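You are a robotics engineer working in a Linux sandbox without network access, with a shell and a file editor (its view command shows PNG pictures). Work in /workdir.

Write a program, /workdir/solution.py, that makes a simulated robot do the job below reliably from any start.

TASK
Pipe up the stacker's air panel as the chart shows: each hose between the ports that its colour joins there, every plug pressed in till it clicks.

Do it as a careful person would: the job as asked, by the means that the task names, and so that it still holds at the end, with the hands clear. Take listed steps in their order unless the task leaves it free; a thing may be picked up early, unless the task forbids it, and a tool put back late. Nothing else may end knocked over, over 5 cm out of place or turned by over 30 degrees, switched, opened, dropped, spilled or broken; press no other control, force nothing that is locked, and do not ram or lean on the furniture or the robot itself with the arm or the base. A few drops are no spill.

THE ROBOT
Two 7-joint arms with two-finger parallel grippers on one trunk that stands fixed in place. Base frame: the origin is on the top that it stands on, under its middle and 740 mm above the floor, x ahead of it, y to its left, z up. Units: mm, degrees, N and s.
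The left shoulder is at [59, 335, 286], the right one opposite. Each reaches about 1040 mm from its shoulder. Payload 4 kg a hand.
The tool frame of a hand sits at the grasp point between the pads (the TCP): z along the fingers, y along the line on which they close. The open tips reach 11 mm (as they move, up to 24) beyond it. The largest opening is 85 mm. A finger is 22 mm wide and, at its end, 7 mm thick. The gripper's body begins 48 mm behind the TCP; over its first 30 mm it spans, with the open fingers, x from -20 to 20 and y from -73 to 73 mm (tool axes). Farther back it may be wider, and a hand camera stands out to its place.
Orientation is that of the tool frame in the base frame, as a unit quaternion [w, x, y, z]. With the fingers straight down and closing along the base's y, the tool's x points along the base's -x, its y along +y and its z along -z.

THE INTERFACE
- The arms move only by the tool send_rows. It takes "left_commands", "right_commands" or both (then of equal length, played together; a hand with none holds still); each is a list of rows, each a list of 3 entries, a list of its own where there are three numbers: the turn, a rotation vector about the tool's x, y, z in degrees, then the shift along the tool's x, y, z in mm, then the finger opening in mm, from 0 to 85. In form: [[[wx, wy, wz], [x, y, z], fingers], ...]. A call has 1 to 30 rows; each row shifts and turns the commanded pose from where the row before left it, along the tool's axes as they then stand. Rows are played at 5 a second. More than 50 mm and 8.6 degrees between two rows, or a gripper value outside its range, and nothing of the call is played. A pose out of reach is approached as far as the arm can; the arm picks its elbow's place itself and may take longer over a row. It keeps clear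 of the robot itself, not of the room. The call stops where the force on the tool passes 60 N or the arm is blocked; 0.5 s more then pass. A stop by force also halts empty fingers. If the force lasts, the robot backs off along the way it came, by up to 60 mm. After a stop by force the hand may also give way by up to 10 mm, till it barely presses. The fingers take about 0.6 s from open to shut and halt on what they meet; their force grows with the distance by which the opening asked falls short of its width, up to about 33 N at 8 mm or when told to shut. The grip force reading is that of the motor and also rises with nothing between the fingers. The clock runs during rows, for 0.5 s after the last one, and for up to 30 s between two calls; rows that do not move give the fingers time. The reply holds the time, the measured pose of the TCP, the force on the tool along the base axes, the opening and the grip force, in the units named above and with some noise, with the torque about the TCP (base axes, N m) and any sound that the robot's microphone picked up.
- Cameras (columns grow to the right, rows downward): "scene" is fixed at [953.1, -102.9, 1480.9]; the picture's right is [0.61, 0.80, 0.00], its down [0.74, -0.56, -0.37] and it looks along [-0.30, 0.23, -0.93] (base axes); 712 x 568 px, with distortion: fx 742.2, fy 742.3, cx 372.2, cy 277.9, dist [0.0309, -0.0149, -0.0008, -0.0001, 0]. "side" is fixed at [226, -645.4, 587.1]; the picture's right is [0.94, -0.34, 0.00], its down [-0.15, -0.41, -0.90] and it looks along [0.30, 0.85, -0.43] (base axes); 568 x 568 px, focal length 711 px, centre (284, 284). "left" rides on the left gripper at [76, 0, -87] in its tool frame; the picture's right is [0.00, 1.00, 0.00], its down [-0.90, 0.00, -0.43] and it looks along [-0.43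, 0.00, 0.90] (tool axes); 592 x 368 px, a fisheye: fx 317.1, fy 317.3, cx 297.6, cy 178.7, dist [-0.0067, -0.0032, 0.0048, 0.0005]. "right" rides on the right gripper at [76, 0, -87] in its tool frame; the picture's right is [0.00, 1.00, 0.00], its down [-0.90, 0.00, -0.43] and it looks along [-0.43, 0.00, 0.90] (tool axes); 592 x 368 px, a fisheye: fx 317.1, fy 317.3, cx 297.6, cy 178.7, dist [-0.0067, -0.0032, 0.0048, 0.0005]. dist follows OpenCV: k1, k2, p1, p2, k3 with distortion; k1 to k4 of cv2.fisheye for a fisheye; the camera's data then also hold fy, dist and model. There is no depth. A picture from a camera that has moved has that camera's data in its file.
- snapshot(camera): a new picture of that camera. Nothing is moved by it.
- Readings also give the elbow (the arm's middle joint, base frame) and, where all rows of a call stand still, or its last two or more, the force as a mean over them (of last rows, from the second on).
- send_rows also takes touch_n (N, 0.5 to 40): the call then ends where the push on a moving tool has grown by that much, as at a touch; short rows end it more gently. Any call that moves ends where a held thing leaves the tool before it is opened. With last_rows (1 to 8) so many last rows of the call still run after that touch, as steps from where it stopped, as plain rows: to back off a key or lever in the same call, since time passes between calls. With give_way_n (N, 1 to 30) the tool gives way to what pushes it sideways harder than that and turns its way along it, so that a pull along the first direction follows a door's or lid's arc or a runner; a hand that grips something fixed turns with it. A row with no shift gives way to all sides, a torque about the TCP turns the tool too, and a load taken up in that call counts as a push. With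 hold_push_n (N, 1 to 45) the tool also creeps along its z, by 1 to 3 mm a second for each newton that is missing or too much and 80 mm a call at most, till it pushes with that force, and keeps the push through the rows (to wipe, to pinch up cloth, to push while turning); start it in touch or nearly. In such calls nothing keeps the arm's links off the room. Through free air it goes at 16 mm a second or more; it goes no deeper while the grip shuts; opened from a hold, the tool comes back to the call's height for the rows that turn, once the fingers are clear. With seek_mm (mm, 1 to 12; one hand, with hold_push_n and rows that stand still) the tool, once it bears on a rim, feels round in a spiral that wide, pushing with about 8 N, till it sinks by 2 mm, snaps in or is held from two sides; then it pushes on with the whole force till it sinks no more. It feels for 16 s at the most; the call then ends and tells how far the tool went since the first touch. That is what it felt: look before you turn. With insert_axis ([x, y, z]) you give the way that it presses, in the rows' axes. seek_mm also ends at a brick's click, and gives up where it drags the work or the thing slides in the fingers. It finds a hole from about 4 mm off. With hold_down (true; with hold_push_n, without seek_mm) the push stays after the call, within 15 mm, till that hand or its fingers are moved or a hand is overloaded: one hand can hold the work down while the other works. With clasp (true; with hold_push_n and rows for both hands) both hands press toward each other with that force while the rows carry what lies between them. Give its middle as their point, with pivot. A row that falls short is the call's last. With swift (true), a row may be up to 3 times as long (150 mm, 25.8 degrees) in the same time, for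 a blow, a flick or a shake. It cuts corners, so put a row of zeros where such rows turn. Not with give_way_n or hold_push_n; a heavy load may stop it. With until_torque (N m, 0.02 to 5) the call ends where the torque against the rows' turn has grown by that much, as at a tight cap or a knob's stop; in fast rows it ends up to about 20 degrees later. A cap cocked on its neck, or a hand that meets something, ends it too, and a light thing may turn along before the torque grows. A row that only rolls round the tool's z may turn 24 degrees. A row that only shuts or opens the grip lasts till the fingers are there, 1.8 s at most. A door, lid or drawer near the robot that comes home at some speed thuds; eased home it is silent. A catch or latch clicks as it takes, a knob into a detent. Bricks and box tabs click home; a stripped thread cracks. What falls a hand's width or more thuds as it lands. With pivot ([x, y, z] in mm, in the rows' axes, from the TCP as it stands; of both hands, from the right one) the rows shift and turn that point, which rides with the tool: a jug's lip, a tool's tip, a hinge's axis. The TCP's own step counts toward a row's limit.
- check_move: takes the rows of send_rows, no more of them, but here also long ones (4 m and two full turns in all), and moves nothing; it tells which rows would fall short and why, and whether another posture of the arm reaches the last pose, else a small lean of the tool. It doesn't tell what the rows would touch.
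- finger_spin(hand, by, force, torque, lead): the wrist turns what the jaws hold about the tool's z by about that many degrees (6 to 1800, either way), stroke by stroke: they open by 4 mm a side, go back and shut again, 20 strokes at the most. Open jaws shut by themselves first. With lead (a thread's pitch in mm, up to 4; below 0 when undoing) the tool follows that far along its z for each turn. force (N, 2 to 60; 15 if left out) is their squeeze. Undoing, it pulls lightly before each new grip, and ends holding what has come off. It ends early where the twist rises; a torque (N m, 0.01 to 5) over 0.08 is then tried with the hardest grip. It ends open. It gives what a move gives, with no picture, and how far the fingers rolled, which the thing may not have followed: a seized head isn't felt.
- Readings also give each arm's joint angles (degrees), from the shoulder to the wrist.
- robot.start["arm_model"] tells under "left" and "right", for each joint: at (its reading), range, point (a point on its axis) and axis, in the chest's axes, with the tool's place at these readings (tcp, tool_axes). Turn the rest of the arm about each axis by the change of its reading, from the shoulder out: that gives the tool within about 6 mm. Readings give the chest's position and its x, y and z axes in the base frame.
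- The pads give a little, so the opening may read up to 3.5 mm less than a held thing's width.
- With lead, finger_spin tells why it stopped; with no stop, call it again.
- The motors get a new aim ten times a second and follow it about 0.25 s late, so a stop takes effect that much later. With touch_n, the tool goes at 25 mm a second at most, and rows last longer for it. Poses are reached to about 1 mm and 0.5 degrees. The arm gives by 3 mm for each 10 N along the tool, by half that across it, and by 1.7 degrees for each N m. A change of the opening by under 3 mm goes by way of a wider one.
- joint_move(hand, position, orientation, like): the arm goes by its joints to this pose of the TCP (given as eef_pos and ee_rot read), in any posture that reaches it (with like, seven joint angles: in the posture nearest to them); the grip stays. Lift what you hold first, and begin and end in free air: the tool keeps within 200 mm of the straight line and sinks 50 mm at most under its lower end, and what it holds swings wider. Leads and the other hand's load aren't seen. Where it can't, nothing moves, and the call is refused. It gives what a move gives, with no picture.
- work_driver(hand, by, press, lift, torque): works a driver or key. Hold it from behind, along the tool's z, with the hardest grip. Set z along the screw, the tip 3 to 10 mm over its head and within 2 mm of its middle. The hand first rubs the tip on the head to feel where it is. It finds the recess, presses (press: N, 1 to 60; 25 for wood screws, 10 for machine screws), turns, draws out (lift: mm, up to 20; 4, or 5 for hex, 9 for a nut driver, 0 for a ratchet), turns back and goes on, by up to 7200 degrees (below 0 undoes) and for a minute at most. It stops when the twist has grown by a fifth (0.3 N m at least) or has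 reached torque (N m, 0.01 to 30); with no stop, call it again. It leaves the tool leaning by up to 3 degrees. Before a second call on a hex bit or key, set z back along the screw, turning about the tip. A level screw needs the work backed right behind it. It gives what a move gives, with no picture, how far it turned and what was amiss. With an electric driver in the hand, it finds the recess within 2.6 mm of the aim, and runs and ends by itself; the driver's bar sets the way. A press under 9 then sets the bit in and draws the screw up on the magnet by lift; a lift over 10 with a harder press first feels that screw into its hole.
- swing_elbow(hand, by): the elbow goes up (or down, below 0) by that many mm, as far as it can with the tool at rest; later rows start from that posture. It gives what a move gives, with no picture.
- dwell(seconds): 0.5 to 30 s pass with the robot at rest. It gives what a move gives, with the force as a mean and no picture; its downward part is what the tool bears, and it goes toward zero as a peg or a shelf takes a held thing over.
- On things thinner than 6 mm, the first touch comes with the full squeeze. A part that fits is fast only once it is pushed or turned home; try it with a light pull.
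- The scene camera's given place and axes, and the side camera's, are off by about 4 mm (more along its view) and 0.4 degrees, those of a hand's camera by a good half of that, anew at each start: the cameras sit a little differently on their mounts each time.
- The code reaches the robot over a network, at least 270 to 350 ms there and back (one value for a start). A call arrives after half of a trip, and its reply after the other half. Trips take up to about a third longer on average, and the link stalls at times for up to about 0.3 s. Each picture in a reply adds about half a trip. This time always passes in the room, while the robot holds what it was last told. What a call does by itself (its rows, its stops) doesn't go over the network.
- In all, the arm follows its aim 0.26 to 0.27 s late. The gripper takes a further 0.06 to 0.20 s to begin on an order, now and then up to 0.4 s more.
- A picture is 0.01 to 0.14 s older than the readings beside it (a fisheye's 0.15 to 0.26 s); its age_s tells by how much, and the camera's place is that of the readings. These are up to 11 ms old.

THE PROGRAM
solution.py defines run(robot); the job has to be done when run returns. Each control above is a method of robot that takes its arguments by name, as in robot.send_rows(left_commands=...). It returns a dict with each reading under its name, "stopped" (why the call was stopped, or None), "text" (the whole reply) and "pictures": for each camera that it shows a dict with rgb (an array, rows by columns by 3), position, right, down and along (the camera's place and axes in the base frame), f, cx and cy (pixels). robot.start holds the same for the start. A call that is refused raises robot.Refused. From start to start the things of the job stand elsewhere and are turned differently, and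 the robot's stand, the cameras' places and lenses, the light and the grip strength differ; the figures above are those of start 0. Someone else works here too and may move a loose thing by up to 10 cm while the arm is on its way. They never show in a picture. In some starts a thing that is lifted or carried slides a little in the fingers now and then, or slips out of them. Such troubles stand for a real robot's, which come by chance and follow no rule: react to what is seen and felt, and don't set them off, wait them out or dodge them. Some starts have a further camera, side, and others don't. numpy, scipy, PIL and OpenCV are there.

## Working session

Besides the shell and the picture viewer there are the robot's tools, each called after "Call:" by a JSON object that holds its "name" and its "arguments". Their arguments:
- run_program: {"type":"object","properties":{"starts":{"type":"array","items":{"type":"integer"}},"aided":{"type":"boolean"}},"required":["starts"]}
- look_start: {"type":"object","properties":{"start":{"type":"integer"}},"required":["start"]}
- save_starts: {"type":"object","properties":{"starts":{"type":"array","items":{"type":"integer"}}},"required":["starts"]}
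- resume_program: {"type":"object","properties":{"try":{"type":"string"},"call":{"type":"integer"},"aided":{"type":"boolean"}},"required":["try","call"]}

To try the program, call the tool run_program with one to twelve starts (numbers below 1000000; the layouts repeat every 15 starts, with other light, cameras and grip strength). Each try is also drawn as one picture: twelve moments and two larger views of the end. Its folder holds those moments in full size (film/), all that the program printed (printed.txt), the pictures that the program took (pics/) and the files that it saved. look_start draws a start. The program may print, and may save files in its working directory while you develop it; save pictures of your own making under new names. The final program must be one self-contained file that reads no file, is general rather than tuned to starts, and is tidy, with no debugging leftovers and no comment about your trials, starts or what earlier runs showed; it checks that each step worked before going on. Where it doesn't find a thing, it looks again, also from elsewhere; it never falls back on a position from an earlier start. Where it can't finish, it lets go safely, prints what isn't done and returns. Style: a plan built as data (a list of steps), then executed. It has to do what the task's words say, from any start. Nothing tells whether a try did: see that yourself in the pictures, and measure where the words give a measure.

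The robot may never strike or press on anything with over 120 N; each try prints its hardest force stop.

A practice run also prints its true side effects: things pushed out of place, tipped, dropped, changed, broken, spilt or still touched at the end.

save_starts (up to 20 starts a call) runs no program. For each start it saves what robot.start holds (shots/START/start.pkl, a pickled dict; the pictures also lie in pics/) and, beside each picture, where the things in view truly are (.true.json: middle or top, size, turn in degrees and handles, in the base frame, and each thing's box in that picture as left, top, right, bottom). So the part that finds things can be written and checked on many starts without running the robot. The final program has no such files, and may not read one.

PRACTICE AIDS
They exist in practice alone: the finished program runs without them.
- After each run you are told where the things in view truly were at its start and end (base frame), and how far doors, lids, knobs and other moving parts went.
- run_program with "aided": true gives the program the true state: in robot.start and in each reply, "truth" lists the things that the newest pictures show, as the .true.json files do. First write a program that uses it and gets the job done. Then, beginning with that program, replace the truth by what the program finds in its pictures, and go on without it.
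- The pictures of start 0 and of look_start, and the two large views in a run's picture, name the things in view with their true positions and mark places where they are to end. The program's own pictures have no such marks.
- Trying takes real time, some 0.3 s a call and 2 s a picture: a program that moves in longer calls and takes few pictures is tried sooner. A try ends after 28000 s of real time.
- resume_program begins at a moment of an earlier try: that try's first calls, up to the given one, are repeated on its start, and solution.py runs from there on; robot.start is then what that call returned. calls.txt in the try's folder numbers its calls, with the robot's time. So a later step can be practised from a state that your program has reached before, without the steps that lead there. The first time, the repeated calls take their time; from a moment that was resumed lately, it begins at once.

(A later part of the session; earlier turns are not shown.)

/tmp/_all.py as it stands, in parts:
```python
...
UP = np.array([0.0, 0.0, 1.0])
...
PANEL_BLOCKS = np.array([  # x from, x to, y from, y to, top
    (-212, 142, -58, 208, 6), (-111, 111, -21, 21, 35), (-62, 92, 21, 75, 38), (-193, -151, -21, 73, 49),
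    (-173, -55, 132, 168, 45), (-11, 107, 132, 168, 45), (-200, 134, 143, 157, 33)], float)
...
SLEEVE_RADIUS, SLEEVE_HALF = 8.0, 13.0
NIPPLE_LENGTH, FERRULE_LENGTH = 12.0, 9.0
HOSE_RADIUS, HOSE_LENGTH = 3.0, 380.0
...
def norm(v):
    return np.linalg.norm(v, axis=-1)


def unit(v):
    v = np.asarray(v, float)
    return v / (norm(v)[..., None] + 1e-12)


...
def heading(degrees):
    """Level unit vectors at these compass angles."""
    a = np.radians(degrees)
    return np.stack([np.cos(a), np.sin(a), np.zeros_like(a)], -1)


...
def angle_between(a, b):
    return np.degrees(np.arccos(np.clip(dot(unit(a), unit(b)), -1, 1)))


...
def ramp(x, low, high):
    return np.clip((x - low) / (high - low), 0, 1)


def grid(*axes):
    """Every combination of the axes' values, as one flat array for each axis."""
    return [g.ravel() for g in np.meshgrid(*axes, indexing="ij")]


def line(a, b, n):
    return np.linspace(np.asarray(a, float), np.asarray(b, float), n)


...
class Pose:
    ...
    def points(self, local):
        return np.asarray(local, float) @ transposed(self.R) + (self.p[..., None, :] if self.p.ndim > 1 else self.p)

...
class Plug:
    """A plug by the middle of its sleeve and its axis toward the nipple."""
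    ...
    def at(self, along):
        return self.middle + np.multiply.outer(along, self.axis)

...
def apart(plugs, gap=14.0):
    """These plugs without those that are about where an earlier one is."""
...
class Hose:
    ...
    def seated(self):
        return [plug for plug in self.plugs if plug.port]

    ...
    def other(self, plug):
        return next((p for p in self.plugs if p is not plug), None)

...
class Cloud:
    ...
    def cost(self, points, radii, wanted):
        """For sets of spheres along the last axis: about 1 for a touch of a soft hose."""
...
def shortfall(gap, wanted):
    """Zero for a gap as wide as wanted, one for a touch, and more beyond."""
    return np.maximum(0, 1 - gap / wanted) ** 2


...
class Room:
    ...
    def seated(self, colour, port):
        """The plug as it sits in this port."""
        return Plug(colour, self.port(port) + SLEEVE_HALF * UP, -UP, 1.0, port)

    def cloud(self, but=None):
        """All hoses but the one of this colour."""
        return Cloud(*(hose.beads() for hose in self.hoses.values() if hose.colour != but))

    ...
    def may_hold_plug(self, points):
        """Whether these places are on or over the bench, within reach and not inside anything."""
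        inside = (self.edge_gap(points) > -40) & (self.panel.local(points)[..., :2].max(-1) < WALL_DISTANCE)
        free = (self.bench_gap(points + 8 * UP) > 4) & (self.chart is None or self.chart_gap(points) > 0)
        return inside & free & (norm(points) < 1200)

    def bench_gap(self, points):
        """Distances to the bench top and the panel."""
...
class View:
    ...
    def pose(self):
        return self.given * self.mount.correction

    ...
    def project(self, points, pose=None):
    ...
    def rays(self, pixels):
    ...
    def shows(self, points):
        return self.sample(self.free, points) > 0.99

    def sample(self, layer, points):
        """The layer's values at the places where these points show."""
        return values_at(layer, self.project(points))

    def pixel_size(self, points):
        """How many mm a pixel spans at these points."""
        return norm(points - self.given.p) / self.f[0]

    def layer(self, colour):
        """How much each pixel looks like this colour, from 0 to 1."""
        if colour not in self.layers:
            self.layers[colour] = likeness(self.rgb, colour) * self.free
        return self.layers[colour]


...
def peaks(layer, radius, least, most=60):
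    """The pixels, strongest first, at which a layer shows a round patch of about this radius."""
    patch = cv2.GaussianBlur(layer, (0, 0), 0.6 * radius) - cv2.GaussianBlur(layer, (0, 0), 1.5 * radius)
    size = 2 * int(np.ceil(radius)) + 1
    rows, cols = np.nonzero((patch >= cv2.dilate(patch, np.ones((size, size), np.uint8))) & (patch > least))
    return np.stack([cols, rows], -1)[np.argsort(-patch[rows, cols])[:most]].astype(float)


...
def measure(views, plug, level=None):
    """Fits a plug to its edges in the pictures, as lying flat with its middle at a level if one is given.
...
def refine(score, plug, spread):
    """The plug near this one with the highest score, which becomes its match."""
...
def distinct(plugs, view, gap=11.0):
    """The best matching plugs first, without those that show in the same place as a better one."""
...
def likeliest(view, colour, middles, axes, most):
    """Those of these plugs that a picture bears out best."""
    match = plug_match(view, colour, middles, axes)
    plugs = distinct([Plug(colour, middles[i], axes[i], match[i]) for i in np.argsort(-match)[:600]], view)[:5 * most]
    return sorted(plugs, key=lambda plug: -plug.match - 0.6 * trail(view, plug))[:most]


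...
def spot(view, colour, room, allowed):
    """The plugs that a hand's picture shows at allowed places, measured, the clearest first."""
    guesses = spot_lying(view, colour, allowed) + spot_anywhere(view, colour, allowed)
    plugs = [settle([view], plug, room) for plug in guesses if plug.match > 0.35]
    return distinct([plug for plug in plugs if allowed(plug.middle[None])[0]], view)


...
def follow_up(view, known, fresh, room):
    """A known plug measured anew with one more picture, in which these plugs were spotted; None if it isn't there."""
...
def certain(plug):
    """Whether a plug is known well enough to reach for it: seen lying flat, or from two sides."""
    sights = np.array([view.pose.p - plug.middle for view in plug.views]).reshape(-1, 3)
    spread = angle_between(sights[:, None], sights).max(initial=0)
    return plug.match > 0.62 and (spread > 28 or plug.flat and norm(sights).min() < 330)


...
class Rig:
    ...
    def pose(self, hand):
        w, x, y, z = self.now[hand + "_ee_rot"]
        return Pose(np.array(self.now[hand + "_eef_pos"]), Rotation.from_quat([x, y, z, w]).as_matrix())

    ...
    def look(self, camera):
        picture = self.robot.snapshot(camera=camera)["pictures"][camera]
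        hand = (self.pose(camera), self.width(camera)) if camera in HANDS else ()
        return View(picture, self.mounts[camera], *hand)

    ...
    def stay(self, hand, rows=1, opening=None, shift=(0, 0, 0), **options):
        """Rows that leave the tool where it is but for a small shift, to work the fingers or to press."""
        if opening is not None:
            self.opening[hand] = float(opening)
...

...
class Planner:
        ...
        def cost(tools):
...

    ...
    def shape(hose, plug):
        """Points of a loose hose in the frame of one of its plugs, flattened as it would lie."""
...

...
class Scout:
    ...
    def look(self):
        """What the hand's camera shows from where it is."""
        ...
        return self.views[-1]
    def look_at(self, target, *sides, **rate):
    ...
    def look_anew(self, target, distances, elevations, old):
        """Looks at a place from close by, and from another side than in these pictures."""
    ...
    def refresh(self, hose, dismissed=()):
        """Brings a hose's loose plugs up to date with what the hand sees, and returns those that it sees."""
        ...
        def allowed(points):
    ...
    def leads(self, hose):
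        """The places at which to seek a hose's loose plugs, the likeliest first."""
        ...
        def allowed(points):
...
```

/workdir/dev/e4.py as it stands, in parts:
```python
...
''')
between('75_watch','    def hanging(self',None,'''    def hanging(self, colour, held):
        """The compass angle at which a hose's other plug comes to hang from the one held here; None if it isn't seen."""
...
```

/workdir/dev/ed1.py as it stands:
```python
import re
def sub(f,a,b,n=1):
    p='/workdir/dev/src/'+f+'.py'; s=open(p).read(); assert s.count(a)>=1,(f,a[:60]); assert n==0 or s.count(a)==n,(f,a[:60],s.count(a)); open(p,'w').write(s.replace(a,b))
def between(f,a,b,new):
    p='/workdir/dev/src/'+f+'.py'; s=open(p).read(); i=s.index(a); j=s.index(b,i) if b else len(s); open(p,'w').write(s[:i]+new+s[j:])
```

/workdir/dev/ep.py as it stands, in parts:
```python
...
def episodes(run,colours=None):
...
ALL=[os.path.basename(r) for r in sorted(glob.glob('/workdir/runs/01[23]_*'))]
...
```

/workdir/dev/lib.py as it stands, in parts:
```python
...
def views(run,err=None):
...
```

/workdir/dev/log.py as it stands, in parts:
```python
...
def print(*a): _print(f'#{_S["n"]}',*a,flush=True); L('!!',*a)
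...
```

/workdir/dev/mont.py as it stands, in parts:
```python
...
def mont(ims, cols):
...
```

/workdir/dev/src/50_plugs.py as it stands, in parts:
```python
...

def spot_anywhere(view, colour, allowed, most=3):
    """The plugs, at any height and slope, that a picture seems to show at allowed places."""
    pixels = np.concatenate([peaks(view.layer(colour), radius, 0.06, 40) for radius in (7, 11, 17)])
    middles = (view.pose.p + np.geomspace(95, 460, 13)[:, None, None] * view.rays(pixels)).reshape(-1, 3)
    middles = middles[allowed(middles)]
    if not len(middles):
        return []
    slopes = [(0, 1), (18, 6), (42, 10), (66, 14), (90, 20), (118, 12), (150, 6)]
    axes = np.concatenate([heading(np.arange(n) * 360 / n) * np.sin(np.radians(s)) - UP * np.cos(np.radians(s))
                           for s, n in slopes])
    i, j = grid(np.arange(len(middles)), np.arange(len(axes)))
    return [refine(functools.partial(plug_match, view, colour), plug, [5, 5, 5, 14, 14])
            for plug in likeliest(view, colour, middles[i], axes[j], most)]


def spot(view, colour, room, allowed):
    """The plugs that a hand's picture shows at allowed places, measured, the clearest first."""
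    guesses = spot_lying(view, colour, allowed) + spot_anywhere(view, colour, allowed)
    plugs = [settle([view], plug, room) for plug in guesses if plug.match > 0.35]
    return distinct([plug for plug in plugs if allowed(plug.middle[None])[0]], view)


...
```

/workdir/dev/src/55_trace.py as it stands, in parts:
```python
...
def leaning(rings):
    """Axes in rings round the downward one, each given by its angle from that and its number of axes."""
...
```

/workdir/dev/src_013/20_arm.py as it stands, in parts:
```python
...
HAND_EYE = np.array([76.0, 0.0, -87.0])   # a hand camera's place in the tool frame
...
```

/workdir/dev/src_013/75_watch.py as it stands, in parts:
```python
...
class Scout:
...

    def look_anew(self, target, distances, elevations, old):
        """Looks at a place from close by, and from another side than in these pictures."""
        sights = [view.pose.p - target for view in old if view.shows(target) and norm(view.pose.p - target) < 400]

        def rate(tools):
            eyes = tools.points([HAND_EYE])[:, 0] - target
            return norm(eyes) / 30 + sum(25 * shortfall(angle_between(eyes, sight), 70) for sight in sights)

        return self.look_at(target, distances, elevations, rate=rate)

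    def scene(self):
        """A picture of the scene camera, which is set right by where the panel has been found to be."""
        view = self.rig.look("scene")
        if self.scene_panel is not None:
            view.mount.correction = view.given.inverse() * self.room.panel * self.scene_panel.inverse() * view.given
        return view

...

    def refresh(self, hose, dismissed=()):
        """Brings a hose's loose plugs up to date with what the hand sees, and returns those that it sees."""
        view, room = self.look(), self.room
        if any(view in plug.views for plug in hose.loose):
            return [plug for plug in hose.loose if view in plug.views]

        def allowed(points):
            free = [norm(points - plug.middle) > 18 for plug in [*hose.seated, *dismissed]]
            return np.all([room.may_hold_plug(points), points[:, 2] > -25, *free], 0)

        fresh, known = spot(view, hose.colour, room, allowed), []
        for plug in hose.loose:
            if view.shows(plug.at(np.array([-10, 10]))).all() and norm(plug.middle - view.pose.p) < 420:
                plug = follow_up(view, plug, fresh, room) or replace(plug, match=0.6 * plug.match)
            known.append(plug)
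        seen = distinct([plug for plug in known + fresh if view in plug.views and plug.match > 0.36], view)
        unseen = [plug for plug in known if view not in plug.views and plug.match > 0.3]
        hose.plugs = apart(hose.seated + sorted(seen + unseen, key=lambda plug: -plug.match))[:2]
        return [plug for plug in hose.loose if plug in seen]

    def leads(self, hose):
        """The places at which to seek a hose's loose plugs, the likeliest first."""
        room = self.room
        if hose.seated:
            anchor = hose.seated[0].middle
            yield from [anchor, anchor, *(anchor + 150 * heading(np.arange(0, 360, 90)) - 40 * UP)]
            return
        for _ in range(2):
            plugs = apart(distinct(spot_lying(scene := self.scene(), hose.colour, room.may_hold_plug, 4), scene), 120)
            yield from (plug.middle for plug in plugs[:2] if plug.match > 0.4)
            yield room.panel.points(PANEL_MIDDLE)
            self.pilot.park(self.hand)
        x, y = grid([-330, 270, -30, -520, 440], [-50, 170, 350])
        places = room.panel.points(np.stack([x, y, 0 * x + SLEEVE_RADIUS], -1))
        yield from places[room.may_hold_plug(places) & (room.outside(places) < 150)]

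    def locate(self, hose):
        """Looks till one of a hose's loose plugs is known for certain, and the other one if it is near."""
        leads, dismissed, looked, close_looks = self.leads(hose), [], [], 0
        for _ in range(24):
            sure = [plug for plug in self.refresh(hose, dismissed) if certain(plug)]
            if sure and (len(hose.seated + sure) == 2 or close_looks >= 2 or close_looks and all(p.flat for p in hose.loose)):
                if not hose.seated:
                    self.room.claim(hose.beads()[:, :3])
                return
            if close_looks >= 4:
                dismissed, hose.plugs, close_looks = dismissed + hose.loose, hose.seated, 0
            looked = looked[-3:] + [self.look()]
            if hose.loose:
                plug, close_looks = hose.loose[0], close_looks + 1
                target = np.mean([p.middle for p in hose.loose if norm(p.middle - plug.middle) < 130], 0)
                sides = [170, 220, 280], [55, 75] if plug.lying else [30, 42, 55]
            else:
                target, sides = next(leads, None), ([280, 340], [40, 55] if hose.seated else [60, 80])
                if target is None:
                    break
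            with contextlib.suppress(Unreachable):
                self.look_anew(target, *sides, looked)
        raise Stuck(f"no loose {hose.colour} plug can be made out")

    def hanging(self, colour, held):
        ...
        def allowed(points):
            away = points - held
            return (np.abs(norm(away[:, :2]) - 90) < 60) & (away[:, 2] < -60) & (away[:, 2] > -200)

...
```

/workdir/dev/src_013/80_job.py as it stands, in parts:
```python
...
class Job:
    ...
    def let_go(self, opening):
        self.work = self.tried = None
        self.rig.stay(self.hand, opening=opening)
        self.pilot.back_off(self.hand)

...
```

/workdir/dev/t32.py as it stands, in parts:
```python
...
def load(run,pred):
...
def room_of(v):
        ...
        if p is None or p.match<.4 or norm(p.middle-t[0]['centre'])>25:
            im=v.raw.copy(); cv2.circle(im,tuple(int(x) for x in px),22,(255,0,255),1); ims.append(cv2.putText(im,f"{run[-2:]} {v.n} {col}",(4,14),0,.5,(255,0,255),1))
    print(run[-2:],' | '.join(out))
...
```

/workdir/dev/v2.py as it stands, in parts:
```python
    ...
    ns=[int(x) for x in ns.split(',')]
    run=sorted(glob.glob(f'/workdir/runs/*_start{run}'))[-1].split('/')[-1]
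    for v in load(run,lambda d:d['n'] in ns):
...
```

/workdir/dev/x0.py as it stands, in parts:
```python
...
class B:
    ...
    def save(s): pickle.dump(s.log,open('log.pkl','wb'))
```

```bash
cd /workdir/dev; export OMP_NUM_THREADS=1 OPENBLAS_NUM_THREADS=1; rm src/55_trace.py; cat > src/55_seek.py <<'E'
# ---------------------------------------------------------------- seeking a plug among look-alikes, in several pictures at once

SURFACE = np.array(  # on sleeve, ferrule and hose: radius, angle from the side that faces the camera, place along the plug
    [(SLEEVE_RADIUS, angle, along) for angle in (-50, 50, 0) for along in (-11, -4.5, 2.5, 9)]
    + [(5, 0, -17.5), (5, 0, -21), (HOSE_RADIUS, 0, -25.5), (HOSE_RADIUS, 0, -29)], float)


def pattern_match(view, colour, middles, axes):
    """How well a picture shows an even sleeve, a bright ferrule and a hose at these places: up to 1, and 0 if hidden."""
    axes, eye = axes[:, None], unit(view.pose.p - middles)[:, None]
    side = unit(np.cross(axes, eye))
    near, gap = np.cross(side, axes), 1.1 + 1.2 * view.pixel_size(middles)[:, None, None]
    radius, angle, along = SURFACE.T[..., None]
    tail = np.array([[-28.0], [-34.0]]) * axes
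    parts = [along * axes + radius * (np.cos(np.radians(angle)) * near + np.sin(np.radians(angle)) * side),
             along[:8] * axes + np.sign(angle[:8]) * (SLEEVE_RADIUS + gap) * side,
             SLEEVE_HALF * axes + SLEEVE_RADIUS * near + gap * np.cross(eye, side),
             tail, tail + (HOSE_RADIUS + gap) * side, tail - (HOSE_RADIUS + gap) * side]
    values = view.sample(view.layer(colour) + 2 * view.free, middles[:, None] + np.concatenate(parts, 1)) - 2
    sleeve, ferrule, root, beside, beyond, hose, left, right = np.split(values, [12, 14, 16, 24, 25, 27, 29], 1)
    level = np.median(sleeve, 1)[:, None]
    signs = [ramp(sleeve, 0.25, 0.55) - ramp(np.abs(sleeve - level), 0, 0.25), ramp(sleeve[:, :8] - beside, 0, 0.25),
             0.2 * ramp(sleeve[:, 11:] - beyond, 0, 0.25), 0.5 * ramp(level - ferrule, 0.05, 0.4),
             0.5 * ramp(root - ferrule[:, 1:], 0.05, 0.4), 0.6 * (ramp(hose - np.maximum(left, right), 0.03, 0.3) - ramp(hose, 0.5, 0.2))]
    return (values.min(1) > -0.001) * np.maximum(-0.33, (sum(sign.mean(1) for sign in signs) - 2) / 1.8)


def hose_ends(view, colour):
    """How much each pixel looks like the place where a hose enters a bright ferrule with a sleeve behind it."""
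    if (colour, "ends") not in view.layers:
        padded, best = np.pad(view.layer(colour), 50), np.zeros_like(view.free)
        for scale, angle in zip(*grid([0.8, 1.15, 1.65, 2.3], np.radians(np.arange(0, 360, 15)))):
            places = scale * np.exp(1j * angle) * np.array([-3.5, -8, -12, -9 + 6j, -9 - 6j, 2.5, 14 + 4j, 14 - 4j, 19])
            values = [padded[50 + y:, 50 + x:][:best.shape[0], :best.shape[1]] for x, y in np.rint([places.real, places.imag]).astype(int).T]
            hose, sleeve = np.min(values[:3], 0), np.min(values[6:], 0)
            ridge = np.minimum(2 * hose - values[3] - values[4], 3 * (hose - np.maximum(values[3], values[4])) + 0.25)
            best = np.maximum(best, np.minimum(np.minimum(hose, sleeve) - values[5], ridge))
        view.layers[colour, "ends"] = cv2.dilate(ramp(best, 0.05, 0.4), np.ones((3, 3), np.uint8))
    return view.layers[colour, "ends"]


def seek(views, anchor, allowed):
    """The loose plug near this seated one that the pictures together speak for most, with those that bear it out; or None."""
    colour, span, root = anchor.colour, np.arange(-170, 171, 2.5), SLEEVE_HALF + FERRULE_LENGTH

    def matches(middles, axes):
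        return np.array([pattern_match(view, colour, middles, axes)
                         * (norm(np.cross(anchor.middle - middles, unit(middles - view.pose.p))) > 9) for view in views])

    def score(middles, axes):
        return matches(middles, axes).sum(0)

    ends = np.stack(grid(span + anchor.middle[0], span + anchor.middle[1], np.arange(6, 125, 2.5)), -1)
    ends = ends[norm(ends - anchor.at(-root)) > 12]
    ends = ends[np.argsort(-sum(view.sample(hose_ends(view, colour), ends) for view in views))[:1500]]
    axes = leaning((0, 1), (14, 6), (28, 12), (44, 14), (62, 14), (85, 16))
    middles = ends[:, None] + (root - 1) * axes
    i, j = np.nonzero(allowed(middles))
    guesses = [Plug(colour, middles[i[k], j[k]], axes[j[k]]) for k in np.argsort(-score(middles[i, j], axes[j]))[:200]] if len(i) else []
    plugs = sorted((refine(score, guess, [3, 3, 3, 8, 8]) for guess in apart(guesses, 9)[:8]), key=lambda plug: -plug.match)
    if not plugs or plugs[0].match < 1:
        return None
    plug, rival = plugs[0], max((other.match for other in plugs if norm(other.middle - plugs[0].middle) > 12), default=0)
    plug.views = [view for view, match in zip(views, matches(plug.middle[None], plug.axis[None])[:, 0]) if match > 0.3]
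    plug.match = min(1, 0.45 + 0.3 * (plug.match - max(rival, 0.9)))
    fit = measure(plug.views, plug) if len(plug.views) > 1 else plug
    if norm(fit.middle - plug.middle) < 5 and angle_between(fit.axis, plug.axis) < 8:
        plug.middle, plug.axis = (plug.middle + fit.middle) / 2, unit(plug.axis + fit.axis)
    return plug
E
python3 - <<'E'
from ed1 import *
between('50_plugs','def spot_anywhere','def spot(','''def leaning(*rings):
    """Axes in rings round the downward one, each ring given by its angle from that and its number of axes."""
    return np.concatenate([heading(np.arange(n) * 360 / n) * np.sin(np.radians(angle)) - UP * np.cos(np.radians(angle))
                           for angle, n in rings])


def spot_anywhere(view, colour, allowed, most=3):
    """The plugs, at any height and slope, that a picture seems to show at allowed places."""
    middles = []
    for radius in (7, 11, 17):
        places = view.pose.p + view.rays(peaks(view.layer(colour), radius, 0.06, 300))[:, None] * np.geomspace(95, 460, 13)[:, None]
        middles.append(places[allowed(places)][:250])
    middles = np.concatenate(middles)
    if not len(middles):
        return []
    axes = leaning((0, 1), (18, 6), (42, 10), (66, 14), (90, 20), (118, 12), (150, 6))
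    i, j = grid(np.arange(len(middles)), np.arange(len(axes)))
    return [refine(functools.partial(plug_match, view, colour), plug, [5, 5, 5, 14, 14])
            for plug in likeliest(view, colour, middles[i], axes[j], most)]


''')
sub('75_watch','''        def allowed(points):
            free = [norm(points - plug.middle) > 18 for plug in [*hose.seated, *dismissed]]
            return np.all([room.may_hold_plug(points), points[:, 2] > -25, *free], 0)
''','''        def allowed(points):
            free = [norm(points - plug.middle) > 18 for plug in [*hose.seated, *dismissed]]
            near = [norm(points - plug.middle) < TETHER for plug in hose.seated]
            return np.all([room.may_hold_plug(points), points[..., 2] > -25, *free, *near], 0)
''')
sub('75_watch','''        hose.plugs = apart(hose.seated + sorted(seen + unseen''','''        if hose.seated and not any(map(certain, seen)) and len(seen + unseen + self.still) > 2:
            pass
        hose.plugs = apart(hose.seated + sorted(seen + unseen''')
sub('75_watch','''            return (np.abs(norm(away[:, :2]) - 90) < 60) & (away[:, 2] < -60) & (away[:, 2] > -200)''','''            return (np.abs(norm(away[..., :2]) - 90) < 60) & (away[..., 2] < -60) & (away[..., 2] > -200)''')
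E
cat > t50.py <<'E'
from ep import *
K=int(sys.argv[1]); cols=None if sys.argv[2]=='all' else sys.argv[2].split(',')
for run in ALL:
    if len(sys.argv)>3 and run[-2:] not in sys.argv[3:]: continue
    for e in episodes(run,cols):
        V=e['views']; room=room_of(V[0]); a=room.hoses[e['col']].seated[0]; t=e['t']; c=np.array(t['centre'],float)
        if len(V)<4: continue
        for i in range(0,max(1,len(V)-K+1),K):
            vs=V[i:i+K]; t0=time.time()
            p=seek(vs,a,lambda p:room.may_hold_plug(p)&(norm(p-a.middle)>18))
            nv=sum(v.shows(c+np.outer([-5,10,30],UP)).all() and norm(v.pose.p-c)<420 for v in vs)
            print(f"{run[-2:]} {e['col'][:3]} #{vs[0].n} vis{nv}/{len(vs)}",'None' if p is None else f"|{norm(p.at(1.5)-c):.0f}| {angle_between(p.axis,-UP):.0f}/{t['tilt']} m{p.match:.2f} v{len(p.views)} {'C' if certain(p) else ''}",flush=True)
            for v in vs: v.layers={}
E
python3 t50.py 5 black 41 34 30 33 31 | paste - - - > /tmp/a.txt & python3 t50.py 4 red,green,yellow,blue 32 35 40 42 25 26 20 17 | paste - - - ; wait; echo; cat /tmp/a.txt
```

```text
17 yel #199 vis3/4 |1| 6/8 m0.75 v2 C	17 yel #280 vis4/4 |2| 7/8 m1.00 v4 C	17 yel #299 vis4/4 |3| 6/6 m1.00 v4 C
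17 yel #334 vis4/4 |2| 10/9 m0.98 v3 C	20 gre #225 vis4/4 |4| 4/4 m1.00 v4 C	20 gre #239 vis4/4 |2| 3/4 m1.00 v3 C
20 blu #327 vis2/4 |2| 50/58 m0.53 v2 	25 red #134 vis4/4 |1| 4/4 m0.67 v3 C	25 gre #259 vis4/4 |2| 15/16 m0.91 v3 C
25 gre #393 vis3/4 |4| 8/9 m0.71 v2 C	25 gre #405 vis4/4 |1| 18/16 m1.00 v3 C	25 gre #433 vis4/4 |2| 25/26 m0.64 v2 C
25 gre #485 vis4/4 |2| 12/11 m1.00 v4 C	25 gre #507 vis4/4 |2| 9/9 m0.98 v3 C	26 blu #272 vis3/4 None
26 yel #342 vis3/4 |1| 64/66 m0.68 v2 C	26 yel #354 vis4/4 |4| 52/57 m0.79 v3 C	26 yel #386 vis4/4 |1| 65/68 m0.63 v2 C
26 blu #405 vis4/4 |2| 71/72 m0.81 v3 C	32 red #258 vis4/4 |3| 10/11 m0.89 v3 C	32 red #268 vis3/4 None
32 red #279 vis4/4 |3| 7/11 m0.87 v3 C	35 red #137 vis4/4 |1| 9/9 m1.00 v4 C	35 red #150 vis4/4 |2| 8/9 m1.00 v4 C
35 red #175 vis4/4 |2| 18/18 m1.00 v4 C	35 blu #443 vis4/4 |1| 8/8 m1.00 v4 C	40 gre #303 vis3/4 |3| 42/42 m0.76 v3 C
40 gre #317 vis3/4 None	40 gre #330 vis3/4 |3| 43/42 m1.00 v3 C	40 gre #343 vis2/4 |3| 41/42 m0.77 v2 C
40 gre #441 vis4/4 |96| 43/42 m0.52 v2 	40 gre #458 vis4/4 |3| 41/42 m0.63 v2 C	40 gre #469 vis4/4 |2| 41/42 m0.84 v3 C
40 gre #489 vis4/4 |20| 83/42 m0.45 v4 	40 gre #562 vis4/4 |7| 39/47 m0.51 v2 	40 gre #576 vis2/4 None
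42 gre #299 vis4/4 |1| 33/34 m0.85 v3 C	42 gre #332 vis3/4 None	42 gre #363 vis4/4 |3| 31/31 m1.00 v4 C
42 yel #441 vis3/4 |1| 42/43 m0.96 v3 C		

30 bla #195 vis5/5 |2| 5/5 m0.69 v4 C	30 bla #210 vis1/5 None	30 bla #397 vis5/5 None
30 bla #411 vis3/5 |4| 2/5 m0.54 v2 	30 bla #425 vis3/5 |2| 5/5 m0.85 v3 C	30 bla #442 vis5/5 None
30 bla #460 vis3/5 None	31 bla #236 vis2/5 |2| 12/13 m0.61 v2 	31 bla #444 vis2/5 None
33 bla #232 vis0/4 |215| 87/29 m0.54 v4 	33 bla #242 vis5/5 |2| 22/24 m1.00 v4 C	33 bla #252 vis2/5 |2| 18/24 m0.62 v1 
33 bla #281 vis1/5 None	33 bla #376 vis1/5 None	33 bla #390 vis1/5 |215| 81/29 m0.48 v3 
33 bla #404 vis2/5 |2| 28/29 m0.59 v3 	34 bla #61 vis4/5 |0| 34/34 m0.84 v3 C	34 bla #178 vis5/5 |2| 11/12 m1.00 v5 C
34 bla #197 vis5/5 None	34 bla #398 vis4/5 None	34 bla #420 vis5/5 |3| 13/14 m0.99 v4 C
34 bla #439 vis5/5 |3| 13/14 m0.78 v4 C	34 bla #452 vis3/5 |3| 14/14 m0.79 v3 C	34 bla #465 vis4/5 |4| 2/14 m0.60 v3 
34 bla #482 vis4/5 None	41 bla #69 vis5/5 |3| 1/2 m0.68 v3 C	41 bla #86 vis2/5 |3| 3/2 m0.56 v2 
41 bla #413 vis1/5 None	41 bla #428 vis4/5 |4| 25/24 m0.54 v2 	41 bla #441 vis3/5 None
41 bla #457 vis3/5 |3| 23/24 m0.70 v3 C	41 bla #475 vis3/5 |4| 22/24 m0.74 v3 C	
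```

```bash
cd /workdir/dev; export OMP_NUM_THREADS=1 OPENBLAS_NUM_THREADS=1; grep -n "HAND_GAZE\|HAND_EYE" src/*.py; python3 - <<'E'
from ed1 import *
between('75_watch','    def refresh(','    def leads(','''    def refresh(self, hose, dismissed=()):
        """Brings a hose's loose plugs up to date with what the hand sees, and returns those that it sees."""
        view, room = self.look(), self.room
        if any(view in plug.views for plug in hose.loose):
            return [plug for plug in hose.loose if view in plug.views]

        def allowed(points):
            free = [norm(points - plug.middle) > 18 for plug in [*hose.seated, *dismissed]]
            near = [norm(points - plug.middle) < 0.8 * HOSE_LENGTH for plug in hose.seated]
            return np.all([room.may_hold_plug(points), points[..., 2] > -25, *free, *near], 0)

        fresh, known = spot(view, hose.colour, room, allowed), []
        for plug, anchor in itertools.product(fresh, hose.seated):
            plug.match *= 1 - 0.35 * ramp(norm(plug.middle - anchor.middle), 110, 200)
        for plug in hose.loose:
            if view.shows(plug.at(np.array([-10, 10]))).all() and norm(plug.middle - view.pose.p) < 420:
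                plug = follow_up(view, plug, fresh, room) or replace(plug, match=0.6 * plug.match)
            known.append(plug)
        seen = distinct([plug for plug in known + fresh if view in plug.views and plug.match > 0.36], view)
        plugs = sorted(seen + [plug for plug in known if view not in plug.views and plug.match > 0.3], key=lambda plug: -plug.match)
        if hose.seated and len(self.views) > 1 and not any(map(certain, plugs[:1])):
            sought = seek(self.views[-5:], hose.seated[0], allowed)
            if sought and (certain(sought) or sought.match > max([0.5] + [plug.match - 0.15 for plug in plugs])):
                plugs.insert(0, sought)
        hose.plugs = apart(hose.seated + plugs)[:2]
        return [plug for plug in hose.loose if view in plug.views]

''')
sub('75_watch','''            yield from [anchor, anchor, *(anchor + 150 * heading(np.arange(0, 360, 90)) - 40 * UP)]
''','''            for first in (0, 45):
                yield from [anchor] * 4 + list(anchor + 130 * heading(np.arange(first, 360, 90)) - 20 * UP)
''')
sub('75_watch','''                dismissed, hose.plugs, close_looks = dismissed + hose.loose, hose.seated, 0''','''                dismissed, hose.plugs, close_looks = dismissed[-2:] + hose.loose, hose.seated, 0''')
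sub('75_watch','''([280, 340], [40, 55] if hose.seated else [60, 80])''','''([280, 340], [32, 44, 56] if hose.seated else [60, 80])''')
between('75_watch','    def look_anew','    def scene','''    def look_anew(self, target, distances, elevations, old):
        """Looks at a place from close by, past whatever could hide it, and from another side than in these pictures."""
        sights = [view.pose.p - target for view in old if view.shows(target) and norm(view.pose.p - target) < 400]

        def rate(tools):
            eyes = tools.points([HAND_EYE])[:, 0] - target
            lines = target + unit(eyes)[:, None] * np.arange(24, 130, 12)[:, None]
            hidden = (12 * shortfall(self.room.bench_gap(lines - 10 * UP).min(-1).clip(0), 5)
                      + 2 * self.room.cloud().cost(lines, 2, 8).clip(0, 4) + 12 * unit(eyes)[:, 2] * (min(elevations) < 45))
            return norm(eyes) / 30 + hidden + sum(25 * shortfall(angle_between(eyes, sight), 70) for sight in sights)

        return self.look_at(target, distances, elevations, rate=rate)

''')
sub('80_job','''        self.work = self.tried = None
        self.rig.stay(self.hand, opening=opening)''','''        self.work = self.tried = None
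        self.scout.views = []
        self.rig.stay(self.hand, opening=opening)''')
E
grep -n "HAND_GAZE =" -B3 -A3 src/20_arm.py; sed -n 1,200p src/20_arm.py | grep -n "hand_spheres" -A22 | head -60
```

```text
src/20_arm.py:28:HAND_EYE = np.array([76.0, 0.0, -87.0])   # a hand camera's place in the tool frame
src/20_arm.py:29:HAND_GAZE = np.array([-0.30, 0.0, 0.95])  # the middle of what it sees past the fingers
src/65_route.py:203:        tools = eyes * Pose(HAND_EYE, frame(HAND_GAZE, [0, 1, 0])).inverse()
src/75_watch.py:29:            eyes = tools.points([HAND_EYE])[:, 0] - target
26-    ((-11, 11), 24, (22,)), ((-15, 15), 73, (-42, -78)), ((102,), 14, (-86, -112)), ((73,), 47, (-135, -167)),
27-    ((-52,), 22, (-82,)), ((-52, 52), 42, (-350,))) for x in xs for z in zs]).equations.round(6), axis=0)
28-HAND_EYE = np.array([76.0, 0.0, -87.0])   # a hand camera's place in the tool frame
29:HAND_GAZE = np.array([-0.30, 0.0, 0.95])  # the middle of what it sees past the fingers
30-
31-
32-def finger_reach(opening):
10:def hand_spheres(opening):
11-    """Spheres (x, y, z, radius) in the tool frame that cover a hand; the pads come first."""
12-    h = opening / 2
13-    tip = finger_reach(opening)
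14-    pads = [(x, s * (h + 3.5), tip - z, 3.7) for s in (-1, 1) for x in (-7.5, 7.5) for z in (3.5, 13, 24)]
15-    links = [(0, s * y, z, r) for s in (-1, 1) for y, z, r in (
16-        (h + 9, tip - 44, 12), (h + 20, tip - 52, 14), (h / 2 + 42, -50, 15), (h / 4 + 52, -70, 15),
17-        (h / 2 + 10, -52, 19), (18, -78, 26))]
18-    body = [(0, 0, z, 41) for z in (-115, -145, -175, -205, -235)]
19-    fittings = [(-39, y, z, 14) for y in (-10, 10) for z in (-90, -110)] + [(83, 0, -99, 20), (55, 0, -115, 9)]
20-    module = [(55, y, -150, 19) for y in (-30, 0, 30)]
21-    return np.array(pads + links + body + fittings + module)
22-
23-
24-PADS = 12
25-HAND_HULL = np.unique(ConvexHull([(x, side * y, z) for side in (1, -1) for xs, y, zs in (
26-    ((-11, 11), 24, (22,)), ((-15, 15), 73, (-42, -78)), ((102,), 14, (-86, -112)), ((73,), 47, (-135, -167)),
27-    ((-52,), 22, (-82,)), ((-52, 52), 42, (-350,))) for x in xs for z in zs]).equations.round(6), axis=0)
28-HAND_EYE = np.array([76.0, 0.0, -87.0])   # a hand camera's place in the tool frame
29-HAND_GAZE = np.array([-0.30, 0.0, 0.95])  # the middle of what it sees past the fingers
30-
31-
32-def finger_reach(opening):
```

```bash
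cd /workdir/dev; export OMP_NUM_THREADS=1; python3 ops.py 013_start35 013_start30 013_start40; python3 lg.py 013_start35 140 160 | cut -c1-190
```

```text
===== 013_start35
survey [657.9 319.8 0. ] 45.20598623168639 [ 0.5 -
order [('black', 1), ('red', 2), ('black', 2), ('yellow', 2), ('green', 2), ('blue', 2)] {'black': ('D', 'red')}
survey [657.5 319.6 0. ] 45.042275552292814 [-0.7 
 firNone
#15 sta black c17 t-15 [232, 105, 8]   firNone
#31 sta black c11 t-15 [227, 230, 8]  
#49 fir black c10 t45   -> D from 120 bend -102 turn(D 120,b-102,fin6) S firNone
#76 sta red c36 t-30 [242, 13, 8]   firNone
#90 sta red c19 t15 [-23, 223, 8]  
#105 fir red c21 t35   -> DOWN from 120 bend 102 turn(DOWN 165,b120,fin16) turn(DOWN 165,b123,fin17) S
#139 sec red c14 t45 [106, 87, 34] f-165 -> C from 165 !!#145 the fingers met something on their way to the
#150 sec red c19 t45 [106, 87, 34] f-165 -> C from 165 !!#156 the fingers met something on their way to the
#163 sec red c24 t55 [107, 87, 34] f-165 -> C from 165
#163 shi red c18 t35 [107, 87, 34]  
#182 sec red c5 t55 [85, 99, 34] f-178 -> C from 180 S
#204 sec black c32 t45 [128, 58, 32] f60 -> UP from 60 S
#227 fir yellowR c10 t55   -> IN from -150 bend 102 turn(IN -150,b106,fin1) S
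#265 sec yellow c2 t55 [-107, 100, 35] f-150 -> B from -150 S
#287 fir green c18 t55   -> A from -120 bend -102 !!#291 the fingers met something on their way to the
#297 fir green c22 t35   -> A from -135 bend -102 turn(A -150,b106,fin35) turn(A -150,b106,fin35) S
#329 sec green c45 t75 [5, -49, 34] f-150 -> OUT from 75 S
#357 fir blueR c19 t35   -> P from -165 bend -102 !!#362 the fingers met something on their way to the
#368 fir blueR c18 t45   -> AIR from -150 bend 102 !!#372 the fingers met something on their way to the
#377 fir blueR c24 t55   -> P from 150 bend 102
#377 sta blue c10 t-30 [-337, 29, 10]   !!#382 the fingers met something on their way to the
#385 fir blueR c21 t55   -> AIR from -150 bend 102
#385 sta blue c9 t-30 [-364, 26, 8]   !!#389 the fingers met something on their way to the
#392 fir blueR c19 t35   -> AIR from -150 bend 102 !!#397 the fingers met something on their way to the
#402 fir blueR c22 t55   -> AIR from -150 bend 102 turn(P -160,b-97,fin4) turn(P -160,b-97,fin3) S
#435 sec blue c3 t55 [-111, 65, 36] f-165 -> AIR from -120 !!#440 the blue plug isn't where it was
#448 sec blue c4 t55 [-98, 47, 34] f-180 -> AIR from -120 S !!#472 !! All hoses are in.
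===== 013_start30
survey [622.8 353.3 0. ] 45.20409487745085 [-0.7 0
order [('black', 1), ('red', 2), ('black', 2), ('yellow', 2), ('green', 2), ('blue', 2)] {'black': ('D', 'red')}
 firNone
#17 sta black c20 t-30 [245, 107, 8]   firNone
#32 sta black c17 t-15 [198, 232, 8]   firNone
#47 sta black c15 t-15 [174, 197, 8]   firNone !!#62 no black plug can be taken as it lies firNone
#64 sta red c12 t-30 [200, -54, 8]  
#79 fir red c24 t35   -> DOWN from 60 bend -102 turn(DOWN 60,b-101,fin2) S
#112 sec red c4 t55 [157, 105, 27] f-135 -> C from 180 S firNone
#135 sta black c33 t-15 [189, 212, 8]   firNone
#149 sta black c36 t-15 [201, 228, 8]   !!#150 no free way for the left arm firNone
#153 sta black c37 t-15 [201, 228, 8]  
#166 fir black c32 t55   -> UP from 150 bend -102 turn(UP 150,b-102,fin19) S !!#225 no loose black plug can be made out
#228 fir yellow c8 t55   -> IN from -150 bend 102 turn(IN -145,b99,fin1) turn(IN -145,b97,fin2) S
#260 sec yellow c2 t55 [-102, 103, 34] f-150 -> B from -150 S
#280 fir green c36 t55   -> A from -120 bend -102 turn(A -125,b-100,fin27) turn(A -130,b-95,fin27) turn(A -135,b-89,fin28) S
#318 sec green c55 t65 [-86, 54, 34] f-165 -> OUT from 135 S
#342 fir blue c8 t55   -> AIR from -165 bend 102 turn(AIR -165,b108,fin1) S
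#371 sec blue c3 t55 [-125, -65, 27] f-150 -> P from -105 S !!#436 no loose black plug can be made out !!#485 no loose black plug can be made out !!#493 fit the black hose
===== 013_start40
survey [655.8 319.2 0. ] 45.126309546688915 [ 1.3 
order [('black', 1), ('red', 2), ('black', 2), ('yellow', 2), ('green', 2), ('blue', 2)] {'black': ('D', 'red')}
survey [656.2 318.6 0. ] 45.116671419956326 [ 0.2 
 firNone
#13 sta black c15 t-15 [221, 173, 8]  
#29 fir black c12 t45   -> D from 120 bend -102 turn(D -155,b171,fin6) turn(D -155,b178,fin6) S firNone
#88 sta red c46 t-45 [234, -34, 9]  
#106 fir red c23 t45   -> DOWN from -165 bend 102 turn(DOWN -155,b82,fin3) turn(DOWN -145,b71,fin3) turn(DOWN -145,b71,fin3) S
#146 sec red c12 t55 [128, 89, 34] f-165 -> C from 165 S
#177 sec black c19 t55 [129, 10, 34] f75 -> UP from -165 S
#202 fir yellowR c10 t55   -> IN from -150 bend 102 turn(IN -170,b125,fin1) turn(IN -165,b120,fin1) turn(IN -165,b122,fin2) S
#252 sec yellow c3 t55 [-103, 102, 33] f-150 -> B from -150 S
#275 fir green c15 t55   -> A from -120 bend -102 turn(A -125,b-102,fin4) turn(A -125,b-102,fin4) S secNone
#313 shi green c56 t55 [3, 21, 56]   !!#317 the green plug isn't where it was !!#350 no loose green plug can be made out
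#352 fir blueR c54 t55   -> P from 165 bend 102 turn(P 170,b84,fin2) turn(P 175,b79,fin2) turn(P 180,b74,fin2) S
#391 sec blue c10 t65 [-92, -74, 26] f-135 -> AIR from 165 !!#414 the blue plug isn't in AIR
#417 sec blue c3 t45 [-146, -2, 70] f-170 -> AIR from 180 S secNone
#473 shi green c104 t35 [3, 22, 55]   !!#477 the fingers met something on their way to the !!#534 no loose green plug can be made out !!#583 no loose green plug can be made out !!#590 fit the green hose
#140 l dq 1 p[648.6 399.1 101.3] w32.7
#141 look left refresh<g) true [([670, 456, 32], 128, 9), ([619, 493, 69], 122, 3)]
refresh [671. 456.4 34.1] ax[-15 3 -99] m1.07 v3 err[0.8 0.5 0.6] tilt 9/9
#142 l rows 6 touch=12 p[660.6 430.3 66.] F[0.3 -0.4 1.] w32.7
#143 l rows 6 touch=6 p[664.4 435.2 59.4] F[-0.6 0.9 1.9] w32.7 TOUCH
miss [-1.5 -7.9 9.3] 0.5deg
#144 l rows 2 touch=12 p[659.3 429.8 65.6] F[-1.2 0.2 -0.1] w23.3
#145 l rows 6 touch=10 p[667.6 437.7 57.6] F[-0.6 0.6 0.] w23.3 TOUCH
miss [1.7 -5.4 7.5] 0.3deg
!! fit the red hose: the fingers met something on their way to the red plug
#146 l rows 1 p[667.7 437.3 57.9] F[-0. 0.2 0.2] w32.3
#147 l rows 7 touch=7 p[649.8 393.2 109.8] F[0.4 -0.4 -1.] w32.3
== fit red 2
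#148 look left refresh<g) true [([670, 456, 32], 129, 9), ([619, 493, 69], 122, 3)]
refresh [670.6 456.3 34.2] ax[-15 5 -99] m0.91 v1 err[0.4 0.4 0.7] tilt 9/9
#149 l dq 1 p[615.2 387.3 119.5] w32.3
#150 look left look_at<look_anew) true [([670, 456, 32], 129, 9), ([619, 493, 69], 122, 3)]
refresh [670.7 456.4 34.3] ax[-17 1 -99] m1.12 v2 err[0.5 0.5 0.8] tilt 10/9
second_plug red left cost 18.7 tilt 45 plug [106. 87.2 34.3] x-from -165 -> C from 165 bend 0 top 115
#151 l dq 0 p[650.2 400. 103.1] w32.3
#152 look left refresh<g) true [([670, 456, 32], 129, 9), ([619, 493, 69], 122, 3)]
refresh [670.6 456.3 34.4] ax[-16 2 -99] m1.16 v2 err[0.3 0.3 0.9] tilt 9/9
#153 l rows 6 touch=12 p[661.8 429.3 66.7] F[-0.4 -0.1 -1.] w32.3
#154 l rows 6 touch=6 p[663.5 435.6 59.4] F[-0.1 0.8 1.] w32.3 TOUCH
miss [-2.2 -7.5 8.9] 0.5deg
#155 l rows 2 touch=12 p[660.6 428.8 66.2] F[0.3 -0.2 1.] w23
#156 l rows 6 touch=10 p[665.6 444.3 53.9] F[-0.1 1.3 4.] w23
miss [-0.1 1.2 3.4] 0.4deg
!! fit the red hose: the fingers met something on their way to the red plug
#157 l rows 1 p[665.2 445.5 53.1] F[-0.1 1.6 3.5] w32.1
#158 l rows 7 touch=7 p[665. 445.2 53.4] F[0.1 1.4 3.6] w32.1 TOUCH
miss [16. 43.9 -51.5] 0.3deg
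#159 l rows 1 touch=10 p[665. 445.4 53.3] F[1.8 2.5 2.3] w32.1
#160 l rows 21 touch=7 p[645.9 387.6 253.3] F[-0.2 0.9 -0.5] w32.1
miss [1.5 -1.2 -0.9] 0.5deg
== fit red 2
```

```bash
cd /workdir/dev; export OMP_NUM_THREADS=1; cat > v3.py <<'E'
from t32 import *
ims=[]
for run,ns in [a.split(':') for a in sys.argv[1:]]:
    ns=[int(x) for x in ns.split(',')]
    run=sorted(glob.glob(f'/workdir/runs/*_start{run}'))[-1].split('/')[-1]
    for v in load(run,lambda d:d['n'] in ns):
        room=room_of(v); s=1.3; im=cv2.resize(v.raw,None,fx=s,fy=s,interpolation=cv2.INTER_CUBIC); im=np.clip(im*1.4,0,255).astype(np.uint8)
        for x0,x1,y0,y1,z in PANEL_BLOCKS[1:]:
            c=np.array([(x0,y0,z),(x1,y0,z),(x1,y1,z),(x0,y1,z),(x0,y0,z)])
            P=np.concatenate([line(a,b,12) for a,b in zip(c,c[1:])])
            cv2.polylines(im,[((v.project(room.panel.points(P))+.5)*s*4).astype(np.int32)],False,(0,255,255),1,cv2.LINE_AA,2)
        ims.append(cv2.putText(im,f"{run[-2:]} {v.n}",(4,14),0,.5,(255,0,255),1))
save('m1',mont(ims,2))
E
python3 v3.py 35:141,150 34:190 41:69
```

```text
(no output)
```

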